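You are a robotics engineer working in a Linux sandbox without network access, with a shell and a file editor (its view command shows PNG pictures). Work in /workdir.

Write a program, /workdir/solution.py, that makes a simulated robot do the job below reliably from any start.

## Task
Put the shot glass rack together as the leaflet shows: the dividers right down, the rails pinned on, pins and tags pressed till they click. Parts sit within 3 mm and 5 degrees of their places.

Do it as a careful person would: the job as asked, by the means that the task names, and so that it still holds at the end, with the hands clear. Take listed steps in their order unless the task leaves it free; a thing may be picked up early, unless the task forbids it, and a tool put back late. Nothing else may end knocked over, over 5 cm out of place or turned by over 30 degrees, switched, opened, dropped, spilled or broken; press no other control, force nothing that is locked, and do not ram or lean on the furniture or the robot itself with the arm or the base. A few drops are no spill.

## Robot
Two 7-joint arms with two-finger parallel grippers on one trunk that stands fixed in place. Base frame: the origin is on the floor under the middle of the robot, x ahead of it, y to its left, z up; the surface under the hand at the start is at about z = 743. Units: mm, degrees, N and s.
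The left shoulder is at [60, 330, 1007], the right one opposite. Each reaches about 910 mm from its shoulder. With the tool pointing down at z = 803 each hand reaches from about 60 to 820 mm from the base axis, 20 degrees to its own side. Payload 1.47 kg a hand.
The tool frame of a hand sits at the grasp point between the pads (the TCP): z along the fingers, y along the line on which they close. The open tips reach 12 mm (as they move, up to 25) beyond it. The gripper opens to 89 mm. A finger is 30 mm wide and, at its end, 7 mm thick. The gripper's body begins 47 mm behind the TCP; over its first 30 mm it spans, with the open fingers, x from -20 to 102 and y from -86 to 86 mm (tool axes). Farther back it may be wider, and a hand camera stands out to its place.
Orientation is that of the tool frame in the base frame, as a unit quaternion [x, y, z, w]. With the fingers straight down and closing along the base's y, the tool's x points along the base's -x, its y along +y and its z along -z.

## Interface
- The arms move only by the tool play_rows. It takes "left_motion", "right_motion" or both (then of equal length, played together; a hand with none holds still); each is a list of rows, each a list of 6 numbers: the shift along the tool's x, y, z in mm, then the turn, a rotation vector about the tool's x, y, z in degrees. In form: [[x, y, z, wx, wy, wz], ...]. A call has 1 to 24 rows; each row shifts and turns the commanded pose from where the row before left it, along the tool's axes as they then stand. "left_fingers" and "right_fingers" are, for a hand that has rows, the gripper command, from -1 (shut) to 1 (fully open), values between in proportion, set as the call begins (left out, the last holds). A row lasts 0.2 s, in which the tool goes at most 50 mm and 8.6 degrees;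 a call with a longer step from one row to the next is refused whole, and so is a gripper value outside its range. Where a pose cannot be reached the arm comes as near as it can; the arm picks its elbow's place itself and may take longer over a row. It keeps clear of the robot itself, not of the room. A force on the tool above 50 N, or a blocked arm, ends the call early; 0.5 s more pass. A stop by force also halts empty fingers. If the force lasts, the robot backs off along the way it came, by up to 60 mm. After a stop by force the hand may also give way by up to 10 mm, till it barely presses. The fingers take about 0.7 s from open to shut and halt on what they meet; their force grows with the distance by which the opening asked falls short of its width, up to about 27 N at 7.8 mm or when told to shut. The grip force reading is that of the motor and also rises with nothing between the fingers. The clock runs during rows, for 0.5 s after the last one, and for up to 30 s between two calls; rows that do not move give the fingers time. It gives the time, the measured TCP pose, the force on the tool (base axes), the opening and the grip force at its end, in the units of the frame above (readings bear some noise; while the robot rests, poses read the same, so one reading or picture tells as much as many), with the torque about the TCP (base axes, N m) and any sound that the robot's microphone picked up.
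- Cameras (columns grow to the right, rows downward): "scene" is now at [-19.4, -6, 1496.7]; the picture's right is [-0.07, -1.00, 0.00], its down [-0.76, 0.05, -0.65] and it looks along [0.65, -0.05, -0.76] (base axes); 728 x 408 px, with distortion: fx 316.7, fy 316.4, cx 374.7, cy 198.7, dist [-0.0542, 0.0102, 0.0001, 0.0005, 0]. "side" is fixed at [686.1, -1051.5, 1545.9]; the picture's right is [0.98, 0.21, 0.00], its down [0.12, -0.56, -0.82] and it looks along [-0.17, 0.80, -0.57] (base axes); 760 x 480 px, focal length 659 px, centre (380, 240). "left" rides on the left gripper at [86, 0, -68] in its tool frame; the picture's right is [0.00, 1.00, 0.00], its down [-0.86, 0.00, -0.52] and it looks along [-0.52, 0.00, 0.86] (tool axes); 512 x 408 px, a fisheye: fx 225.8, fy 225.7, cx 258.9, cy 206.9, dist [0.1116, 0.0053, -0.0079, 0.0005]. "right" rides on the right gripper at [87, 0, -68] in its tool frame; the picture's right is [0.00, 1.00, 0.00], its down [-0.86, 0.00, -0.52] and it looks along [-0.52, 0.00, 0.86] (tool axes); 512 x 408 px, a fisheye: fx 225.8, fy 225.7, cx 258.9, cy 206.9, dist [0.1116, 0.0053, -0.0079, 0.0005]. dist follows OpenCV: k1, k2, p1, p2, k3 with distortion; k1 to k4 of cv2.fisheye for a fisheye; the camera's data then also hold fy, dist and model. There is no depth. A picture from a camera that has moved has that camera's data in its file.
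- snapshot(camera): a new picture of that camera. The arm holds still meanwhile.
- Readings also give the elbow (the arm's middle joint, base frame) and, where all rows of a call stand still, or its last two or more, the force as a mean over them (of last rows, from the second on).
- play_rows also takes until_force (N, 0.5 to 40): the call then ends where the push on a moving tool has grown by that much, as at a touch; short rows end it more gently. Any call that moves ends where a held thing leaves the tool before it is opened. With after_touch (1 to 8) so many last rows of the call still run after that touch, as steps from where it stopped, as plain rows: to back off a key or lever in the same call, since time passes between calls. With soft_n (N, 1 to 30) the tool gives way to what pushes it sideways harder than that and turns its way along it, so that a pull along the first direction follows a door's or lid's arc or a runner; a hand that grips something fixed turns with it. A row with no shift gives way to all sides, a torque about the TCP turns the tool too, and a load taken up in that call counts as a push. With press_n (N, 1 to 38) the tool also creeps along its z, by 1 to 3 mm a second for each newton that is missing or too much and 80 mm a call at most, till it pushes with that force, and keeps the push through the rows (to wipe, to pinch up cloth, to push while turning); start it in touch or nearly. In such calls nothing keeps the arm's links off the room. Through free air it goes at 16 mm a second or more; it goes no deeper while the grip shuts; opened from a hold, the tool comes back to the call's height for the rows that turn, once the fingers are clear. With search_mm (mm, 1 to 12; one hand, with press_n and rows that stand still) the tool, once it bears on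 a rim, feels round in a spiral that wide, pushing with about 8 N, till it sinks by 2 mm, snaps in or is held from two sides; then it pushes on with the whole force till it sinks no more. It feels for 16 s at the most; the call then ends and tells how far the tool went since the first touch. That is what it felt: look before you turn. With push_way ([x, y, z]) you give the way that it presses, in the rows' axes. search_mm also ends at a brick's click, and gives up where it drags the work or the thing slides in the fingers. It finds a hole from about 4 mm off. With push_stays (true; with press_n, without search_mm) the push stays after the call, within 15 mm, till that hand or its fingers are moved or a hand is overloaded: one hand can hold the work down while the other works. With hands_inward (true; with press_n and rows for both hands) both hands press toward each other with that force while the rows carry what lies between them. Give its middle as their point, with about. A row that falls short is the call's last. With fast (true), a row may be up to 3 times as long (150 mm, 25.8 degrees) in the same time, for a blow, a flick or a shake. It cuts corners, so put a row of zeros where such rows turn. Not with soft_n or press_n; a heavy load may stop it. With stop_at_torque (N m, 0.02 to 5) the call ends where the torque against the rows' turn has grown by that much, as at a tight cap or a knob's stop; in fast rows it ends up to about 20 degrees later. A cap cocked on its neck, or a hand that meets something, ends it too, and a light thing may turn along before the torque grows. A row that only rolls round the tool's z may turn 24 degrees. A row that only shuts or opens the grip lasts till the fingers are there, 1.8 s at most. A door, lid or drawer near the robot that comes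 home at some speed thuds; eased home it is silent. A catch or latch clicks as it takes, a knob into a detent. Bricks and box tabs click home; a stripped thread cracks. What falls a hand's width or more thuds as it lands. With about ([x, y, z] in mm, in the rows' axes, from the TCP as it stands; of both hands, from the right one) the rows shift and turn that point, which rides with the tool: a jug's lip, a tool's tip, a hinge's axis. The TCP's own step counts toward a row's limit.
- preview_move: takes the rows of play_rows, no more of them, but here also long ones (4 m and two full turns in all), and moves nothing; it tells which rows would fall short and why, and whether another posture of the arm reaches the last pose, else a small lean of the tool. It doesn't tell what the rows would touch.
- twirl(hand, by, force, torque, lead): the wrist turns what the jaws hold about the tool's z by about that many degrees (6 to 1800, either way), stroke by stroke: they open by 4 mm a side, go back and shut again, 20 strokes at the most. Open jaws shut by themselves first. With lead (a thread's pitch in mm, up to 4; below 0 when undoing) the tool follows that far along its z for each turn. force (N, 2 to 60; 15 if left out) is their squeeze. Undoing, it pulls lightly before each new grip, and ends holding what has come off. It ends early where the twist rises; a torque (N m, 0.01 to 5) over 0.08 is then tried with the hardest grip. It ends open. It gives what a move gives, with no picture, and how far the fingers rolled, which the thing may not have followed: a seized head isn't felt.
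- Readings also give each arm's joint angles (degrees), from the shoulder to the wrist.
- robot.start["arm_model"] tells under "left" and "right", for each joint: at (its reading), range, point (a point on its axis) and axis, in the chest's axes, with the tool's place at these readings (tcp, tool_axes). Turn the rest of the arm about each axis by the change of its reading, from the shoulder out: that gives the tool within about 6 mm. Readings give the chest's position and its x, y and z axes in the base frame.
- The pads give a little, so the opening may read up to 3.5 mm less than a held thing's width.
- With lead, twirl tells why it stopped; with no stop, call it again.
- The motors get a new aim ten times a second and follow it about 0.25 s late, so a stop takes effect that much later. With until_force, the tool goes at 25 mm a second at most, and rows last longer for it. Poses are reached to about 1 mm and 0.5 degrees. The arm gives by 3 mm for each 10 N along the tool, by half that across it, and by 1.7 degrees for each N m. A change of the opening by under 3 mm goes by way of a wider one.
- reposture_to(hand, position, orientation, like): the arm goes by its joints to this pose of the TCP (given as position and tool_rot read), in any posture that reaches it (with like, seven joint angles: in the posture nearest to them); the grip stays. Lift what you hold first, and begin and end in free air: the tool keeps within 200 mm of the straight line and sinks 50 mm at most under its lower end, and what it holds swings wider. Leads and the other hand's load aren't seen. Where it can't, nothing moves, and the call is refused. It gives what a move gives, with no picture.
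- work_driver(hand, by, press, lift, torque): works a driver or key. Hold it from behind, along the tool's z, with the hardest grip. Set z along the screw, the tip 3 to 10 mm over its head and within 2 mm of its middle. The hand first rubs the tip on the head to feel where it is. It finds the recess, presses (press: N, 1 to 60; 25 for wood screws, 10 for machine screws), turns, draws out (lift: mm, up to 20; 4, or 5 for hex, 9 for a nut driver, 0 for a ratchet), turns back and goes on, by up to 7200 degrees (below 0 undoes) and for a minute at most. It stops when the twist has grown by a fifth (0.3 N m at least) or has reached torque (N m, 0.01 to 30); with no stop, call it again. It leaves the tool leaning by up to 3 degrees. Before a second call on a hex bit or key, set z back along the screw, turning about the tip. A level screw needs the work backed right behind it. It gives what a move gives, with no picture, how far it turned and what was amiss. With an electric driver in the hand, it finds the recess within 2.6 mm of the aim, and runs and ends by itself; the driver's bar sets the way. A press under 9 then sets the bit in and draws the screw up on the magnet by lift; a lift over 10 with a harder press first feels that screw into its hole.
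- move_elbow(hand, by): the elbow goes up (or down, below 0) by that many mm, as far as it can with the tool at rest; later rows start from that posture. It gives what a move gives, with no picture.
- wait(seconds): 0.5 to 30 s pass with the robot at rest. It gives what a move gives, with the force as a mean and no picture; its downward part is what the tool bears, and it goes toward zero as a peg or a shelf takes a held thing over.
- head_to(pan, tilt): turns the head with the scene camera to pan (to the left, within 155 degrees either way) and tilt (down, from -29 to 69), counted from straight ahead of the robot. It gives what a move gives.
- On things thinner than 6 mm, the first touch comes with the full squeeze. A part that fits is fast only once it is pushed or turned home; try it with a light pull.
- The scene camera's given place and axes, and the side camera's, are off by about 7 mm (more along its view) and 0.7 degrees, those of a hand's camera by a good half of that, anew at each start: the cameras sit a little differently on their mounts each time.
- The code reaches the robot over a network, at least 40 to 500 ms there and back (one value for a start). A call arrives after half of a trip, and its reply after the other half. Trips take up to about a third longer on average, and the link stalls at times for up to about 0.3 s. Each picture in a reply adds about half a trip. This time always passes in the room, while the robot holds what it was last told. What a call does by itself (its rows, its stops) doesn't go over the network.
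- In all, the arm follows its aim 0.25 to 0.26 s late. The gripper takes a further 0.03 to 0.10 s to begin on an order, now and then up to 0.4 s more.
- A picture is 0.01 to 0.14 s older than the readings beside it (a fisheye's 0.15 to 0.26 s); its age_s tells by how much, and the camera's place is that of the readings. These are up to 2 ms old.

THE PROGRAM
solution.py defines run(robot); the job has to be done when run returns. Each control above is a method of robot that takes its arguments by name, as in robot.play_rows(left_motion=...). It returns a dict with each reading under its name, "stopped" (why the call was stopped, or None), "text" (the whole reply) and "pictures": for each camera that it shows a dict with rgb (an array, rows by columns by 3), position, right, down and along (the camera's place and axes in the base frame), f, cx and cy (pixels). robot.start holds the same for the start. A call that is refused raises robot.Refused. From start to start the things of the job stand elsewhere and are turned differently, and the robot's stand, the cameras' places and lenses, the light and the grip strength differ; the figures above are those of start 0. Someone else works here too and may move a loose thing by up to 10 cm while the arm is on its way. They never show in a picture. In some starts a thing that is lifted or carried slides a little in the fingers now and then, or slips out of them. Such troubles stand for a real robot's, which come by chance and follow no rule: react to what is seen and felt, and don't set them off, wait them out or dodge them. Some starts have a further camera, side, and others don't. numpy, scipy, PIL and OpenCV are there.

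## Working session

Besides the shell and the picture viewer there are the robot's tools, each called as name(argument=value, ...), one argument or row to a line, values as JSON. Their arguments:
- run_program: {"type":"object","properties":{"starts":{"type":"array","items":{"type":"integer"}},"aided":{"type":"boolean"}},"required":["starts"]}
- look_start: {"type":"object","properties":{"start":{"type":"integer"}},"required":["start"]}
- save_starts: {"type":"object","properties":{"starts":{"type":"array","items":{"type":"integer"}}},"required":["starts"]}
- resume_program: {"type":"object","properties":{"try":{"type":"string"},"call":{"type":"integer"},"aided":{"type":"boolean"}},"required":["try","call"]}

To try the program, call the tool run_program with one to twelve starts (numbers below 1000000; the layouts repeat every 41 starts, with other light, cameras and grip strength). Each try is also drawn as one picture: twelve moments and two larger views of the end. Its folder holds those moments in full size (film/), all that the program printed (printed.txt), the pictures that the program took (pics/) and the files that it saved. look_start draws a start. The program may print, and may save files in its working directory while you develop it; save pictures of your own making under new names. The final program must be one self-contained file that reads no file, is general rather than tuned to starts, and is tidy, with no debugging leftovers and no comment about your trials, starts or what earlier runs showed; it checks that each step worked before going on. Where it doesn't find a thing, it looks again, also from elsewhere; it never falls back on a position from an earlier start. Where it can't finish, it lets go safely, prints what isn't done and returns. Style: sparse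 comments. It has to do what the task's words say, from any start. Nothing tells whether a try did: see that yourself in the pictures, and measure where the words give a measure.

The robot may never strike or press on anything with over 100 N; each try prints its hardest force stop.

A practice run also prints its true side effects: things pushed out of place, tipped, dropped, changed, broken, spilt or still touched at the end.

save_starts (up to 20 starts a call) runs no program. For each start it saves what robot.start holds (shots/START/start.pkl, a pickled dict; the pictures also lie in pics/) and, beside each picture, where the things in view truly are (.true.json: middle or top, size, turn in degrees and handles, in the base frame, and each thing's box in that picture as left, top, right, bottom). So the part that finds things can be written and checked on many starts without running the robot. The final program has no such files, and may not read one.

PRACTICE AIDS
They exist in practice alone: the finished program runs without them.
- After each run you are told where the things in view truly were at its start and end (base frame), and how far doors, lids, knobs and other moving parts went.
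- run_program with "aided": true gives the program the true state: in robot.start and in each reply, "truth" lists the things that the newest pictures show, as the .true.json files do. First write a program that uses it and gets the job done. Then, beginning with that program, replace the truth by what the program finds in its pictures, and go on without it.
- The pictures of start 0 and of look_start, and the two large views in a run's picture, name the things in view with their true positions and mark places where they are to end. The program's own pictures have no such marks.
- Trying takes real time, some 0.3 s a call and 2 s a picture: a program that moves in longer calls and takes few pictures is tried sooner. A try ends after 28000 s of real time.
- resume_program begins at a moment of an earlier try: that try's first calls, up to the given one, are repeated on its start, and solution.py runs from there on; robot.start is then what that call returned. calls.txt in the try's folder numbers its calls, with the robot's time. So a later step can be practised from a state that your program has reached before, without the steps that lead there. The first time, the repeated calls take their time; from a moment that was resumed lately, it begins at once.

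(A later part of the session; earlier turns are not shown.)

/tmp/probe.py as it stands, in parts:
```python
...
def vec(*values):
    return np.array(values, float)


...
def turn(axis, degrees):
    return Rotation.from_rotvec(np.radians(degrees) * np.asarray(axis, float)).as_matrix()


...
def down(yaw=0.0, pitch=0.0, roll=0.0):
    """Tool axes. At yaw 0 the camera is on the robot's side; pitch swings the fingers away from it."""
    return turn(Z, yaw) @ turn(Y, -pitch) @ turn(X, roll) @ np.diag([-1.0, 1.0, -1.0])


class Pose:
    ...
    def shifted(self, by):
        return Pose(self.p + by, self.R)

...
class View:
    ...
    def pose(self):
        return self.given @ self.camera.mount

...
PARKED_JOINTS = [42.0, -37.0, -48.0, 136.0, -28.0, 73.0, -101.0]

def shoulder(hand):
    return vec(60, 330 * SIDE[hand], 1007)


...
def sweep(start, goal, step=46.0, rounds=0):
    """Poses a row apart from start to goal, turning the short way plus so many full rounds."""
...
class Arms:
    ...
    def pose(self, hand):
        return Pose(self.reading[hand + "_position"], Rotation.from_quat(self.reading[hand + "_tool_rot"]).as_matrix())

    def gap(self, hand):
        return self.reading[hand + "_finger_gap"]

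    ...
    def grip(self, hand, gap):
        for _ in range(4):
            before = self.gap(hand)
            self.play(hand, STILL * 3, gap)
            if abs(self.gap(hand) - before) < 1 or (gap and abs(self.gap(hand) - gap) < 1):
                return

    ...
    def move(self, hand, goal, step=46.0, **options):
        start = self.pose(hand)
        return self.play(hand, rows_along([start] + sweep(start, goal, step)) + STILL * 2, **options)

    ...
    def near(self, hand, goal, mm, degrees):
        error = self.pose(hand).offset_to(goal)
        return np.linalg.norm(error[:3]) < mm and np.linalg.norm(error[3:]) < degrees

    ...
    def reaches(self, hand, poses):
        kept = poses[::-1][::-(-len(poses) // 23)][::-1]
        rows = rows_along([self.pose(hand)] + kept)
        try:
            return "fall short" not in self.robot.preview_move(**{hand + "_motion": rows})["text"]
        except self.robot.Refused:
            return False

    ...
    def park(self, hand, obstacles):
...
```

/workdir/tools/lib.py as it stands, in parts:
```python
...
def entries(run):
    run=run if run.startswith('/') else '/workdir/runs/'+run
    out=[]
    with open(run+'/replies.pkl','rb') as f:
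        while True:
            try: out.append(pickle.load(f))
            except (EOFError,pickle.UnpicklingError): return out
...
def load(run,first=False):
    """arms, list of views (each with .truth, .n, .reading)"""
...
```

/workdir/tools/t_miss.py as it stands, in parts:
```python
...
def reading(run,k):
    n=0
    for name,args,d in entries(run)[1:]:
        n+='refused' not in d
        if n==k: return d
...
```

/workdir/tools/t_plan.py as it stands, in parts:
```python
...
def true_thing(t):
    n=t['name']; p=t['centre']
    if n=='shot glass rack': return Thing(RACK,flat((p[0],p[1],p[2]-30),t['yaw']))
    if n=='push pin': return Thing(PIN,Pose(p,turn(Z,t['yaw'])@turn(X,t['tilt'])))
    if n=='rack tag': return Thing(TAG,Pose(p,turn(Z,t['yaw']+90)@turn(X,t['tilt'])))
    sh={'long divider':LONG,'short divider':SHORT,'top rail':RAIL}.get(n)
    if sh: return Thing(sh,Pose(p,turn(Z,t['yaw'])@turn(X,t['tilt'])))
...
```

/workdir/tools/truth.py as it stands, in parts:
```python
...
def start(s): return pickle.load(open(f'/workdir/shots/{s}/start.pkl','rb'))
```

```bash
cd /workdir; grep -l "REFUSED" runs/01*/debug.txt; cat > /tmp/j.py <<'E'
exec(open('/workdir/tools/lib.py').read())
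import glob
for d in sorted(glob.glob('/workdir/runs/01[0-8]_start*')):
    if 'reposture' not in open(d+'/calls.txt').read() and 'REFUSED' not in open(d+'/debug.txt').read(): continue
    last=None; n=0
    for name,args,r in entries(d)[1:]:
        n+='refused' not in r
        if name=='reposture_to':
            h=args['hand']; print(d[-12:],n,h,np.round(last[h+'_position']),np.round(last[h+'_joint angles']),last[h+'_finger_gap'],'REFUSED' if 'refused' in r else 'ok')
        if 'left_position' in r: last=r
E
python /tmp/j.py; python - <<'E'
import pickle
s=pickle.load(open('/workdir/shots/0/start.pkl','rb'))
m=s['arm_model']['left']
print(m if len(str(m))<1500 else str(m)[:1500])
E
```

```text
runs/013_start1/debug.txt
s/010_start0 314 right [256.  85. 998.] [163. -44. -76. 112. -43.  84.   8.] 33.1 ok
s/011_start5 571 right [620.  58. 890.] [ -20.   93.  103.   98. -112.   81.   44.] 44.4 ok
s/011_start5 628 left [522. 117. 999.] [ 13.  36.  10.  62.   7. 112.  24.] 88.8 ok
s/012_start1 406 right [ 580.   74. 1000.] [ 35.  42.   5.  51.  -4.  87. 133.] 50.8 ok
/012_start25 618 left [ 412.  -16. 1000.] [  22.    4.   22.  108.   -1.   69. -120.] 88.2 ok
/012_start35 139 right [ 438.   -1. 1000.] [ 42.  29. -14.  73.  22. 107.  29.] 88.9 ok
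s/013_start1 659 right [324. 124. 957.] [ 62.   5.   7. 119. -38.  52.  92.] 23.7 REFUSED
s/013_start1 668 right [324. 125. 957.] [ 62.   5.   7. 119. -38.  52.  92.] 23.7 ok
/013_start32 592 left [ 313.   78. 1001.] [ 42. -30.  18. 144. -26.  61. -89.] 88.5 ok
/014_start12 553 right [523.  96. 960.] [ 98.  26. -54. 110. -31.  30.  79.] 45.4 ok
s/014_start5 313 left [426. -45. 999.] [ 44.  41.  -8.  53.  15. 116.  20.] 88.9 ok
s/014_start5 682 right [634.  38. 782.] [-13.  60.  54.  96. -82.  30.  43.] 43.1 ok
s/014_start5 686 left [ 414. -125.  936.] [  39.   23.   15.   93.   -6.   66. -124.] 24.2 ok
s/014_start5 740 left [521. 118. 999.] [ 35.  38. -26.  61.  23. 116.  13.] 88.8 ok
/015_start23 466 left [276. -69. 979.] [  9.  -4.  51. 118.   5.  66. -33.] 17.7 ok
/015_start46 746 left [ 522.  117. 1001.] [  9.  36.  17.  62.   3. 112.  26.] 89.0 ok
/016_start23 607 left [ 121.  100. 1000.] [-50.  63. 165. 159. -44.  92. -74.] 89.0 ok
/016_start36 428 left [ 163.   -2. 1003.] [-55.  30. 153. 139. -45.  80. -65.] 88.7 ok
/016_start39 417 left [121.  57. 999.] [  69.  -56.   26.  158.   -8.   62. -110.] 88.6 ok
{'at': [67.15, -12.56, -37.91, 122.65, -8.32, 67.54, -146.89], 'range': [[-175.0, 175.0], [-116.0, 118.0], [-175.0, 175.0], [-3.0, 181.0], [-175.0, 175.0], [-95.0, 178.0], [-175.0, 175.0]], 'point': [[60.0, 330.0, 0.0], [60.0, 330.0, 0.0], [35.3, 388.7, 286.0], [80.7, 364.0, 295.0], [376.5, 184.5, 235.0], [376.5, 184.5, 235.0], [440.1, 143.0, 138.0]], 'axis': [[0.0, 0.0, -1.0], [0.9215, 0.3883, 0.0], [0.0845, -0.2004, -0.9761], [0.4941, 0.8591, -0.1336], [-0.7741, 0.5047, 0.3822], [0.5462, 0.8377, 0.0], [0.0001, -0.0001, 1.0]], 'slides': [False, False, False, False, False, False, False], 'tcp': [440.1, 143.0, -11.8], 'tool_axes': [[-1.0, 0.0, 0.0001], [0.0, 1.0,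 0.0001], [-0.0001, 0.0001, -1.0]]}
```

```bash
cd /workdir; cat src/*.py > /tmp/probe.py; cat >> /tmp/probe.py <<'E'

def run(robot):
    np.set_printoptions(precision=0, suppress=True, linewidth=200)
    A = Arms(robot); hand = 'right'
    def rep(tag, goal, like=None):
        kw = dict(like=like) if like else {}
        try:
            A.reading = robot.reposture_to(hand=hand, position=goal.p.tolist(), orientation=Rotation.from_matrix(goal.R).as_quat().tolist(), **kw)
            print(tag, 'ok', A.pose(hand).p, np.array(A.reading[hand + '_joint angles']), A.gap(hand), A.reading['stopped']); return True
        except robot.Refused as e: print(tag, 'refused', str(e)[:60]); return False
    WOUND = [173.8, -12.3, -172.3, 96.0, -175.4, -67.6, 94.8]
    home = Pose(vec(400, -430, 980), down(-70))
    there = Pose(vec(465, -300, 999), turn(X, 6) @ turn(Y, -4.2) @ down(-95))
    A.park('left', [])
    pin = min([t for t in robot.start['truth'] if t['name'] == 'push pin'], key=lambda t: -t['centre'][2])['centre']
    grasp = Pose(vec(*pin) + 34 * Z, down(-90))
    A.move(hand, grasp.shifted(100 * Z)); A.grip(hand, 34); A.move(hand, grasp, 10); A.grip(hand, 0); A.move(hand, grasp.shifted(200 * Z), 20)
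    print('gap', A.gap(hand))
    for i, (d, tilt) in enumerate((((0, 0, 0), 0), ((4, 20, 0), 0), ((4, 10, 0), 15), ((-20, 40, 0), 25), ((30, -20, 0), -15), ((0, 60, 0), 30))):
        g = Pose(there.p + d, turn(X, tilt) @ there.R)
        if not rep('wind %d' % i, g, WOUND): continue
        for tag, goal, like in (('like', home, PARKED_JOINTS), ('here', A.pose(hand), PARKED_JOINTS), ('high', home.shifted(100 * Z), PARKED_JOINTS), ('any', home, None)):
            if rep('  ' + tag, goal, like): break
E
cp /tmp/probe.py solution.py
```

```text
(no output)
```

run_program(
  starts=[111],
  aided=true,
)

```text
start 111: the program ran to its end; ended at 18 s after 14 calls; force stops 0; side effects: gr pin2 is still touched; picture: runs/022_start111/film.png
truly, at the start (base frame, mm): shot glass rack middle [617.0, 2.0, 773.0], turned 14.0 degrees; long divider middle [619.0, 195.0, 770.0], turned 0.0 degrees; long divider middle [607.0, 231.0, 770.0], turned 0.0 degrees; short divider middle [619.0, 267.0, 770.0], turned 0.0 degrees; short divider middle [619.0, 303.0, 770.0], turned 0.0 degrees; short divider middle [619.0, 339.0, 770.0], turned 0.0 degrees; top rail middle [613.0, -156.0, 749.0], turned 5.0 degrees; top rail middle [624.0, -217.0, 749.0], turned 1.0 degrees; push pin middle [446.0, -293.0, 747.0], turned 132.0 degrees; push pin middle [547.0, -301.0, 752.0], turned -177.0 degrees; push pin middle [609.0, -265.0, 763.0], turned -90.0 degrees; push pin middle [628.0, -320.0, 752.0], turned 122.0 degrees; rack tag middle [724.0, -255.0, 759.0], turned -90.0 degrees; rack tag middle [740.0, -320.0, 755.0], turned -172.0 degrees; wash jet middle [574.0, -450.0, 750.0], turned -90.0 degrees; wash jet middle [626.0, -450.0, 750.0], turned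 -90.0 degrees
truly, at the end (base frame, mm): shot glass rack middle [617.0, 2.0, 773.0], turned 14.0 degrees; long divider middle [619.0, 195.0, 770.0], turned 0.0 degrees; long divider middle [607.0, 231.0, 770.0], turned 0.0 degrees; short divider middle [619.0, 267.0, 770.0], turned 0.0 degrees; short divider middle [619.0, 303.0, 770.0], turned 0.0 degrees; short divider middle [619.0, 339.0, 770.0], turned 0.0 degrees; top rail middle [613.0, -156.0, 749.0], turned 5.0 degrees; top rail middle [624.0, -217.0, 749.0], turned 1.0 degrees; push pin middle [446.0, -293.0, 747.0], turned 132.0 degrees; push pin middle [547.0, -301.0, 752.0], turned -177.0 degrees; push pin middle [609.0, -265.0, 965.0], turned -90.0 degrees; push pin middle [628.0, -320.0, 752.0], turned 122.0 degrees; rack tag middle [724.0, -255.0, 759.0], turned -90.0 degrees; rack tag middle [740.0, -320.0, 755.0], turned -172.0 degrees; drip dish middle [419.0, 615.0, 751.0], turned -90.0 degrees; wash jet middle [626.0, -450.0, 750.0], turned -90.0 degrees
gap 17.9
wind 0 refused it found no way there; nothing moved
wind 1 refused it found no way there; nothing moved
wind 2 refused it found no way there; nothing moved
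wind 3 refused it found no way there; nothing moved
wind 4 refused it found no way there; nothing moved
wind 5 refused it found no way there; nothing moved
```

```bash
cd /workdir; cat src/*.py > /tmp/probe.py; cat >> /tmp/probe.py <<'E'

def run(robot):
    np.set_printoptions(precision=0, suppress=True, linewidth=200)
    A = Arms(robot); hand = 'right'
    def J(): return np.array(A.reading[hand + '_joint angles'])
    def rep(tag, goal, like=None):
        kw = dict(like=list(map(float, like))) if like is not None else {}
        try:
            A.reading = robot.reposture_to(hand=hand, position=goal.p.tolist(), orientation=Rotation.from_matrix(goal.R).as_quat().tolist(), **kw)
            print(tag, 'ok', A.pose(hand).p, J(), A.gap(hand), A.reading['stopped']); return True
        except robot.Refused as e: print(tag, 'refused', str(e)[:60]); return False
    WOUND = [173.8, -12.3, -172.3, 96.0, -175.4, -67.6, 94.8]
    home = Pose(vec(400, -430, 980), down(-70))
    there = Pose(vec(465, -300, 999), turn(X, 6) @ turn(Y, -4.2) @ down(-95))
    A.park('left', [])
    pin = min([t for t in robot.start['truth'] if t['name'] == 'push pin'], key=lambda t: -t['centre'][2])['centre']
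    grasp = Pose(vec(*pin) + 34 * Z, down(-90))
    A.move(hand, grasp.shifted(200 * Z)); print(J())
    rep('empty from over pin', there, WOUND) or (A.move(hand, home), rep('empty from home', there, WOUND))
    A.move(hand, grasp.shifted(100 * Z)); print(A.pose(hand).p, J())
    if not A.near(hand, grasp.shifted(100 * Z), 3, 2): return
    A.grip(hand, 34); A.move(hand, grasp, 10); A.grip(hand, 0); A.move(hand, grasp.shifted(200 * Z), 20); A.move(hand, there)
    print('gap', A.gap(hand), A.pose(hand).p, J())
    j = J(); s = j.copy(); s[:3] = j[0] - 180, -j[1], j[2] + 180
    w = j.copy(); w[4:] = j[4] + 180, -j[5], j[6] - 180
    for tag, goal, like in (('like', home, PARKED_JOINTS), ('here', A.pose(hand), PARKED_JOINTS), ('high', home.shifted(100 * Z), PARKED_JOINTS), ('shoulder', A.pose(hand), s), ('wrist', A.pose(hand), w), ('any', home, None), ('like', home, PARKED_JOINTS)):
        rep('  ' + tag, goal, like)
E
cp /tmp/probe.py solution.py
```

```text
(no output)
```

run_program(
  starts=[111],
  aided=true,
)

```text
start 111: the program ran to its end; ended at 13 s after 5 calls; force stops 0; side effects: none; picture: runs/023_start111/film.png
truly, at the start (base frame, mm): shot glass rack middle [617.0, 2.0, 773.0], turned 14.0 degrees; long divider middle [619.0, 195.0, 770.0], turned 0.0 degrees; long divider middle [607.0, 231.0, 770.0], turned 0.0 degrees; short divider middle [619.0, 267.0, 770.0], turned 0.0 degrees; short divider middle [619.0, 303.0, 770.0], turned 0.0 degrees; short divider middle [619.0, 339.0, 770.0], turned 0.0 degrees; top rail middle [613.0, -156.0, 749.0], turned 5.0 degrees; top rail middle [624.0, -217.0, 749.0], turned 1.0 degrees; push pin middle [446.0, -293.0, 747.0], turned 132.0 degrees; push pin middle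 [547.0, -301.0, 752.0], turned -177.0 degrees; push pin middle [609.0, -265.0, 763.0], turned -90.0 degrees; push pin middle [628.0, -320.0, 752.0], turned 122.0 degrees; rack tag middle [724.0, -255.0, 759.0], turned -90.0 degrees; rack tag middle [740.0, -320.0, 755.0], turned -172.0 degrees; wash jet middle [574.0, -450.0, 750.0], turned -90.0 degrees; wash jet middle [626.0, -450.0, 750.0], turned -90.0 degrees
truly, at the end (base frame, mm): shot glass rack middle [617.0, 2.0, 773.0], turned 14.0 degrees; long divider middle [619.0, 195.0, 770.0], turned 0.0 degrees; long divider middle [607.0, 231.0, 770.0], turned 0.0 degrees; short divider middle [619.0, 267.0, 770.0], turned 0.0 degrees; short divider middle [619.0, 303.0, 770.0], turned 0.0 degrees; short divider middle [619.0, 339.0, 770.0], turned 0.0 degrees; top rail middle [613.0, -156.0, 749.0], turned 5.0 degrees; top rail middle [624.0, -217.0, 749.0], turned 1.0 degrees; push pin middle [446.0, -293.0, 747.0], turned 132.0 degrees; push pin middle [547.0, -301.0, 752.0], turned -177.0 degrees; push pin middle [609.0, -265.0, 763.0], turned -90.0 degrees; push pin middle [628.0, -320.0, 752.0], turned 122.0 degrees; rack tag middle [724.0, -255.0, 759.0], turned -90.0 degrees; rack tag middle [740.0, -320.0, 755.0], turned -172.0 degrees; wash jet middle [574.0, -450.0, 750.0], turned -90.0 degrees; drip dish middle [419.0, 615.0, 751.0], turned -90.0 degrees
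[  60.   32.  -70.   92.   30.   78. -103.]
empty from over pin ok [ 465. -300.  998.] [ 170.  -12. -168.   96. -176.  -67.   96.] 89.0 None
[ 482. -297.  986.] [ 172.  -17. -169.   92. -176.  -67.   95.]
```

```bash
cd /workdir; python - <<'E'
s=open('/tmp/probe.py').read()
a=s.index("    rep('empty from over pin'"); b=s.index("    A.grip(hand, 34)")
s=s[:a]+'''    for yaw in (-90, -120, -60, -150, -30, 180):
        grasp = Pose(vec(*pin) + 34 * Z, down(yaw))
        if rep('wind', grasp.shifted(120 * Z), WOUND) and J()[5] < 0 and A.reaches(hand, sweep(A.pose(hand), grasp)): break
'''+s[b:]
open('/workdir/solution.py','w').write(s)
E
```

```text
(no output)
```

run_program(
  starts=[111],
  aided=true,
)

```text
start 111: the program ran to its end; ended at 35 s after 22 calls; force stops 0; side effects: gr pin2 is still touched; picture: runs/024_start111/film.png
truly, at the start (base frame, mm): shot glass rack middle [617.0, 2.0, 773.0], turned 14.0 degrees; long divider middle [619.0, 195.0, 770.0], turned 0.0 degrees; long divider middle [607.0, 231.0, 770.0], turned 0.0 degrees; short divider middle [619.0, 267.0, 770.0], turned 0.0 degrees; short divider middle [619.0, 303.0, 770.0], turned 0.0 degrees; short divider middle [619.0, 339.0, 770.0], turned 0.0 degrees; top rail middle [613.0, -156.0, 749.0], turned 5.0 degrees; top rail middle [624.0, -217.0, 749.0], turned 1.0 degrees; push pin middle [446.0, -293.0, 747.0], turned 132.0 degrees; push pin middle [547.0, -301.0, 752.0], turned -177.0 degrees; push pin middle [609.0, -265.0, 763.0], turned -90.0 degrees; push pin middle [628.0, -320.0, 752.0], turned 122.0 degrees; rack tag middle [724.0, -255.0, 759.0], turned -90.0 degrees; rack tag middle [740.0, -320.0, 755.0], turned -172.0 degrees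; wash jet middle [574.0, -450.0, 750.0], turned -90.0 degrees; wash jet middle [626.0, -450.0, 750.0], turned -90.0 degrees
truly, at the end (base frame, mm): shot glass rack middle [617.0, 2.0, 773.0], turned 14.0 degrees; long divider middle [619.0, 195.0, 770.0], turned 0.0 degrees; long divider middle [607.0, 231.0, 770.0], turned 0.0 degrees; short divider middle [619.0, 267.0, 770.0], turned 0.0 degrees; short divider middle [619.0, 303.0, 770.0], turned 0.0 degrees; short divider middle [619.0, 339.0, 770.0], turned 0.0 degrees; top rail middle [613.0, -156.0, 749.0], turned 5.0 degrees; top rail middle [624.0, -217.0, 749.0], turned 1.0 degrees; push pin middle [446.0, -293.0, 747.0], turned 132.0 degrees; push pin middle [547.0, -301.0, 752.0], turned -177.0 degrees; push pin middle [400.0, -430.0, 946.0], turned -130.0 degrees; push pin middle [628.0, -320.0, 752.0], turned 122.0 degrees; rack tag middle [724.0, -255.0, 759.0], turned -90.0 degrees; rack tag middle [740.0, -320.0, 755.0], turned -172.0 degrees; wide wash arm middle [504.0, -535.0, 756.0], turned -90.0 degrees; wash jet middle [574.0, -450.0, 750.0], turned -90.0 degrees
[  61.   32.  -70.   92.   30.   78. -103.]
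wind ok [ 609. -264.  916.] [127. -54. -96.  98. -54.  80. -50.] 89.0 None
wind ok [ 609. -265.  917.] [ 131.  -40. -109.  100.  -40.   71.  -27.] 89.0 None
wind ok [ 608. -265.  917.] [ 128.  -49. -100.   99.  -50.   77.  -82.] 89.0 None
wind ok [ 609. -265.  917.] [ 133.  -37. -112.  100.  -37.   69.    1.] 89.0 None
wind ok [ 610. -265.  917.] [  17.   67.  -54.   32. -133.  -93.   23.] 89.0 None
gap 17.7 [ 465. -300. 1000.] [  50.   22.  -66.   97. -152.  -72.   73.]
  like refused it found no way there; nothing moved
  here refused it found no way there; nothing moved
  high refused it found no way there; nothing moved
  shoulder refused it found no way there; nothing moved
  wrist refused it found no way there; nothing moved
  any ok [ 400. -430.  980.] [  40.   14.  -66.  107. -167.  -68.   40.] 17.7 None
  like refused it found no way there; nothing moved
```

```bash
cd /workdir && cp tools/final_v1.py solution.py && cat src/e_arms.py
```

```text
STILL = [[0.0] * 6]
BACK = 55.0
TRAVEL_HEIGHTS, FREE_AIR = (880.0, 930.0, 1000.0), 920.0
PARKED_JOINTS = [42.0, -37.0, -48.0, 136.0, -28.0, 73.0, -101.0]


def shoulder(hand):
    return vec(60, 330 * SIDE[hand], 1007)


def toward_shoulder(hand, pose):
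    """The flange's place, and the way from it to the wrist joint (tool axes)."""
    flange = pose(vec(0, 0, -247))
    return flange, unit((shoulder(hand) - flange) @ pose.R * vec(1, 1, 0))


def spare_reach(hand, pose):
    flange, way = toward_shoulder(hand, pose)
    return 640 - np.linalg.norm(flange + 76 * pose.R @ way - shoulder(hand))


def wrist_roll(hand, pose):
    """About where the last joint stands at this pose; it ends near 175 degrees either way."""
    return wrap(SIDE[hand] * heading(-toward_shoulder(hand, pose)[1]) - 5)


def strain(hand, pose):
    """How awkward a pose is for the arm; infinite out of reach."""
    spare = spare_reach(hand, pose)
    if spare < 0 or spare > 470:
        return np.inf
    return max(0, abs(wrist_roll(hand, pose)) - 140) / 20 + max(0, 25 - spare) / 25


def arms_apart(hand, pose, other, with_hands=False):
    """About how near the two arms come to each other."""
    lines = []
    for side, tool in ((hand, pose), (OTHER[hand], other)):
        wrist = tool(vec(0, 0, -270))
        lines.append(np.r_[np.linspace(shoulder(side), wrist, 12), np.linspace(wrist, tool.p, 6 * with_hands)])
    return np.linalg.norm(lines[0][:, None] - lines[1], axis=-1).min()


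def within_reach(hand, pose, spare=12):
    for _ in range(3):
        inward = unit(at_height(shoulder(hand) - pose(vec(0, 0, -247)), 0))
        pose = pose.shifted(inward * max(0, spare - spare_reach(hand, pose)))
    return pose


def viewpoint(target, yaw, distance, pitch=0.0):
    R = down(yaw, pitch)
    return Pose(target - R @ (CAMERA_AT + distance * CAMERA_WAY), R)


def outlook(hand, target, yaw, distance):
    """A pose to see the target from, leaning outward as far as the reach asks."""
    sideways = unit(np.cross(target - shoulder(hand), Z))
    for lean in range(0, 50, 6):
        R = turn(sideways, lean) @ down(yaw)
        pose = Pose(target - R @ (CAMERA_AT + distance * CAMERA_WAY), R)
        if spare_reach(hand, pose) > 20:
            break
    return within_reach(hand, pose)


def lean_and_yaw(R):
    lean = turn_between(-Z, R[:, 2])
    return turn_vector(lean), heading(-(lean.T @ R)[:, 0])


def sweep(start, goal, step=46.0, rounds=0):
    """Poses a row apart from start to goal, turning the short way plus so many full rounds."""
    (lean, yaw), (last_lean, last_yaw) = lean_and_yaw(start.R), lean_and_yaw(goal.R)
    by = wrap(last_yaw - yaw) + 360 * rounds
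    count = int(max(1, np.ceil(np.linalg.norm(goal.p - start.p) / step), abs(by) // 8.4))
    while True:
        poses = [Pose(start.p + t * (goal.p - start.p),
                      Rotation.from_rotvec(lean + t * (last_lean - lean), degrees=True).as_matrix() @ down(yaw + t * by))
                 for t in np.linspace(0, 1, count + 1)]
        if np.linalg.norm(np.array(rows_along(poses))[:, 3:], axis=1).max() < 8.4:
            return poses[1:]
        count += 1


def rows_along(poses):
    return [a.offset_to(b).tolist() for a, b in zip(poses, poses[1:])]


class Arms:
    def __init__(self, robot):
        self.robot, self.reading = robot, robot.start
        self.cameras = {}
        self.held = dict.fromkeys(HANDS)
        self.dropped = []
        self.latched = 0

    def pose(self, hand):
        return Pose(self.reading[hand + "_position"], Rotation.from_quat(self.reading[hand + "_tool_rot"]).as_matrix())

    def gap(self, hand):
        return self.reading[hand + "_finger_gap"]

    def holder(self, shape):
        return next((hand for hand, load in self.held.items() if load and load.shape is shape), None)

    def loads(self):
        return [load.moved(self.pose(hand)) for hand, load in self.held.items() if load]

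    def body(self, hand, gap=None):
        """Boxes of the hand and its load, in the tool frame."""
        return finger_boxes(gap or self.gap(hand)) + HAND_BODY + (self.held[hand].boxes() if self.held[hand] else [])

    def boxes(self, hand):
        return [box.moved(self.pose(hand)) for box in self.body(hand)]

    def view_of(self, hand, picture):
        other = OTHER[hand]
        hiding = [box.moved(self.pose(hand)) for box in finger_boxes(self.gap(hand))]
        hiding += [box.moved(self.pose(other)) for box in finger_boxes(self.gap(other)) + HAND_BODY]
        if hand not in self.cameras:
            self.cameras[hand] = Camera(picture)
        return View(picture, self.cameras[hand], hiding)

    def look(self, hand):
        return self.view_of(hand, self.robot.snapshot(camera=hand)["pictures"][hand])

    def note(self, reading):
        self.reading = reading
        heard = str(reading.get("heard") or "")
        self.latched += ("snap" in heard or "click" in heard) - ("pop" in heard)
        for hand, load in self.held.items():
            if load and self.gap(hand) < 1:
                self.held[hand] = None
                self.dropped.append(load.moved(self.pose(hand)))
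                raise Setback(f"the {load.shape.name} slipped from the {hand} hand")

    def play(self, hand, rows, gap=None, **options):
        """Plays the rows; tells whether they ran to their end."""
        if gap is not None:
            options[hand + "_fingers"] = float(np.clip(gap / 44.5 - 1, -1, 1))
        for first in range(0, len(rows), 24):
            self.note(self.robot.play_rows(**{hand + "_motion": rows[first:first + 24]}, **options))
            if self.reading["stopped"]:
                return False
        return True

    def grip(self, hand, gap):
        for _ in range(4):
            before = self.gap(hand)
            self.play(hand, STILL * 3, gap)
            if abs(self.gap(hand) - before) < 1 or (gap and abs(self.gap(hand) - gap) < 1):
                return

    def clasp(self, hand, width):
        """Shuts on a thing of this width; having missed a flat plate, the tips don't grind on over it."""
        if width >= 2 * PLATE_H:
            self.grip(hand, width - 9)
        if self.gap(hand) > width - 5:
            self.grip(hand, 0)

    def pushes(self, hand):
        return np.linalg.norm(self.reading[hand + "_ft_force"]) > 7

    def has(self, hand, width):
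        return max(1.2, width - 3.6) < self.gap(hand) < width + 2.5

    def lifts(self, hand, width):
        """Lifts a little; tells whether a loose thing of this width comes along, and goes back if not."""
        start = self.pose(hand)
        if max(1.2, width - 5) < self.gap(hand) < width + 4:
            lifted = self.move(hand, start.shifted(10 * Z), 5)
            if lifted and self.reading[hand + "_ft_force"][2] > -14 and self.has(hand, width):
                return True
            self.move(hand, start, 5)
        return False

    def let_go(self, hand, spare=14):
        self.held[hand] = None
        self.grip(hand, self.gap(hand) + spare)

    def move(self, hand, goal, step=46.0, **options):
        start = self.pose(hand)
        return self.play(hand, rows_along([start] + sweep(start, goal, step)) + STILL * 2, **options)

    def feel(self, hand, goal, force, step):
        """Goes straight on till the push has grown by force; tells whether it got to the goal untouched."""
        start = self.pose(hand)
        return self.play(hand, rows_along([start] + sweep(start, goal, step)) + STILL, until_force=force)

    def grope(self, hand, force):
        """Feels round on a rim till the load sinks in, and pushes it on."""
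        self.play(hand, STILL * 2, press_n=force, search_mm=3.5, push_way=(-Z @ self.pose(hand).R).tolist())

    def withdraw(self, hand, by=BACK):
        self.move(hand, self.pose(hand).nudged(-by * np.eye(6)[2]), 15)

    def near(self, hand, goal, mm, degrees):
        error = self.pose(hand).offset_to(goal)
        return np.linalg.norm(error[:3]) < mm and np.linalg.norm(error[3:]) < degrees

    def settle(self, hand, goal, mm=1.0):
        """Corrects the pose till the finger tips, or the load, are within mm of their places across the tool."""
        load = self.held[hand]
        points = load.pose(load.shape.corners) if load else vec((-15, 0, 20), (15, 0, 20))
        start = self.pose(hand)
        for _ in range(5):
            error = np.abs(goal.local(self.pose(hand)(points)) - points).max(0)
            if (np.hypot(*error[:2]) < mm and error[2] < 2) or not self.move(hand, goal, 12) or self.pushes(hand):
                break
        if not self.near(hand, goal, 3, 1.5):
            self.move(hand, start, 12)
            raise Setback(f"the {hand} hand does not get to its place")

    def reaches(self, hand, poses):
        kept = poses[::-1][::-(-len(poses) // 23)][::-1]
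        rows = rows_along([self.pose(hand)] + kept)
        try:
            return "fall short" not in self.robot.preview_move(**{hand + "_motion": rows})["text"]
        except self.robot.Refused:
            return False

    def routes(self, hand, goal):
        """For each way to turn the wrist, routes from the shortest to the highest, and the room they need."""
        start = self.pose(hand)
        (_, yaw), (_, last_yaw) = lean_and_yaw(start.R), lean_and_yaw(goal.R)
        by = wrap(last_yaw - yaw)
        roll = self.reading[hand + "_joint angles"][6] + SIDE[hand] * by

        def over(height, rounds, *hub):
            ends = [within_reach(hand, Pose(at_height(end.p, max(height, end.p[2])), end.R)) for end in (start, goal)]
            stops = [ends[0]] + [Pose(p, end.R) for p in hub for end in ends] + [ends[1]]
            legs = [sweep(a, b, rounds=rounds * (i == len(hub))) for i, (a, b) in enumerate(zip(stops, stops[1:]))]
            return sweep(start, ends[0]) + sum(legs, []) + sweep(ends[1], goal, 30), 18

        for rounds in sorted((0, -int(np.sign(by))), key=lambda rounds: abs(roll + SIDE[hand] * 360 * rounds)):
            if abs(roll + SIDE[hand] * 360 * rounds) < 235:
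                yield [(sweep(start, goal, rounds=rounds), 25)] + [over(height, rounds) for height in TRAVEL_HEIGHTS]
                yield [over(TRAVEL_HEIGHTS[-1], rounds, vec(470, 280 * SIDE[hand], TRAVEL_HEIGHTS[-1]))]

    def route(self, hand, goal, then, obstacles, gap):
        points = skin_of(self.body(hand, max(gap or 0, self.gap(hand))), 18)
        obstacles = obstacles + self.boxes(OTHER[hand])
        at_start, at_goal = clearance(self.pose(hand)(points), obstacles), clearance(goal(points), obstacles)
        if at_goal < 4:
            return None
        for routes in self.routes(hand, goal):
            clear = (poses for poses, room in routes
                     if all(clearance(pose(points), obstacles) > min(room, at_start - 2, at_goal - 2) for pose in poses))
            poses = next(clear, None)
            if poses and self.reaches(hand, poses + then):
                return poses
        return None

    def park(self, hand, obstacles):
        goal = Pose(vec(400, 430 * SIDE[hand], 980), down(70 * SIDE[hand]))
        if self.near(hand, goal, 15, 4):
            return
        try:
            self.travel(hand, [[goal]], obstacles, make_room=False)
        except NoWay:
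            self.move(hand, within_reach(hand, Pose(at_height(self.pose(hand).p, 1000), self.pose(hand).R)))
            if self.pose(hand).p[2] > FREE_AIR:
                with contextlib.suppress(self.robot.Refused):
                    self.note(self.robot.reposture_to(hand=hand, position=goal.p.tolist(), like=PARKED_JOINTS,
                                                      orientation=Rotation.from_matrix(goal.R).as_quat().tolist()))

    def travel(self, hand, options, obstacles, gap=None, make_room=True):
        """Goes to the first pose of the first option whose poses are all in reach; gives that option's index."""
        if self.reading[hand + "_elbow"][2] < 1150:
            with contextlib.suppress(self.robot.Refused):
                self.note(self.robot.move_elbow(hand=hand, by=200))
        crowded = any(arms_apart(hand, poses[-1], self.pose(OTHER[hand]), True) < 130 for poses in options[:2])
        for parked in (None, OTHER[hand], hand)[int(crowded):] if make_room else [None]:
            if parked:
                self.park(parked, obstacles)
            for index, (goal, *then) in enumerate(options):
                poses = self.route(hand, goal, then, obstacles, gap)
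                if poses:
                    if not self.play(hand, rows_along([self.pose(hand)] + poses) + STILL * 3, gap):
                        raise Setback(f"the {hand} hand was stopped on its way: {self.reading['stopped']}")
                    if self.near(hand, goal, 15, 4):
                        return index
        raise NoWay(f"the {hand} hand finds no way to where it is needed")
```

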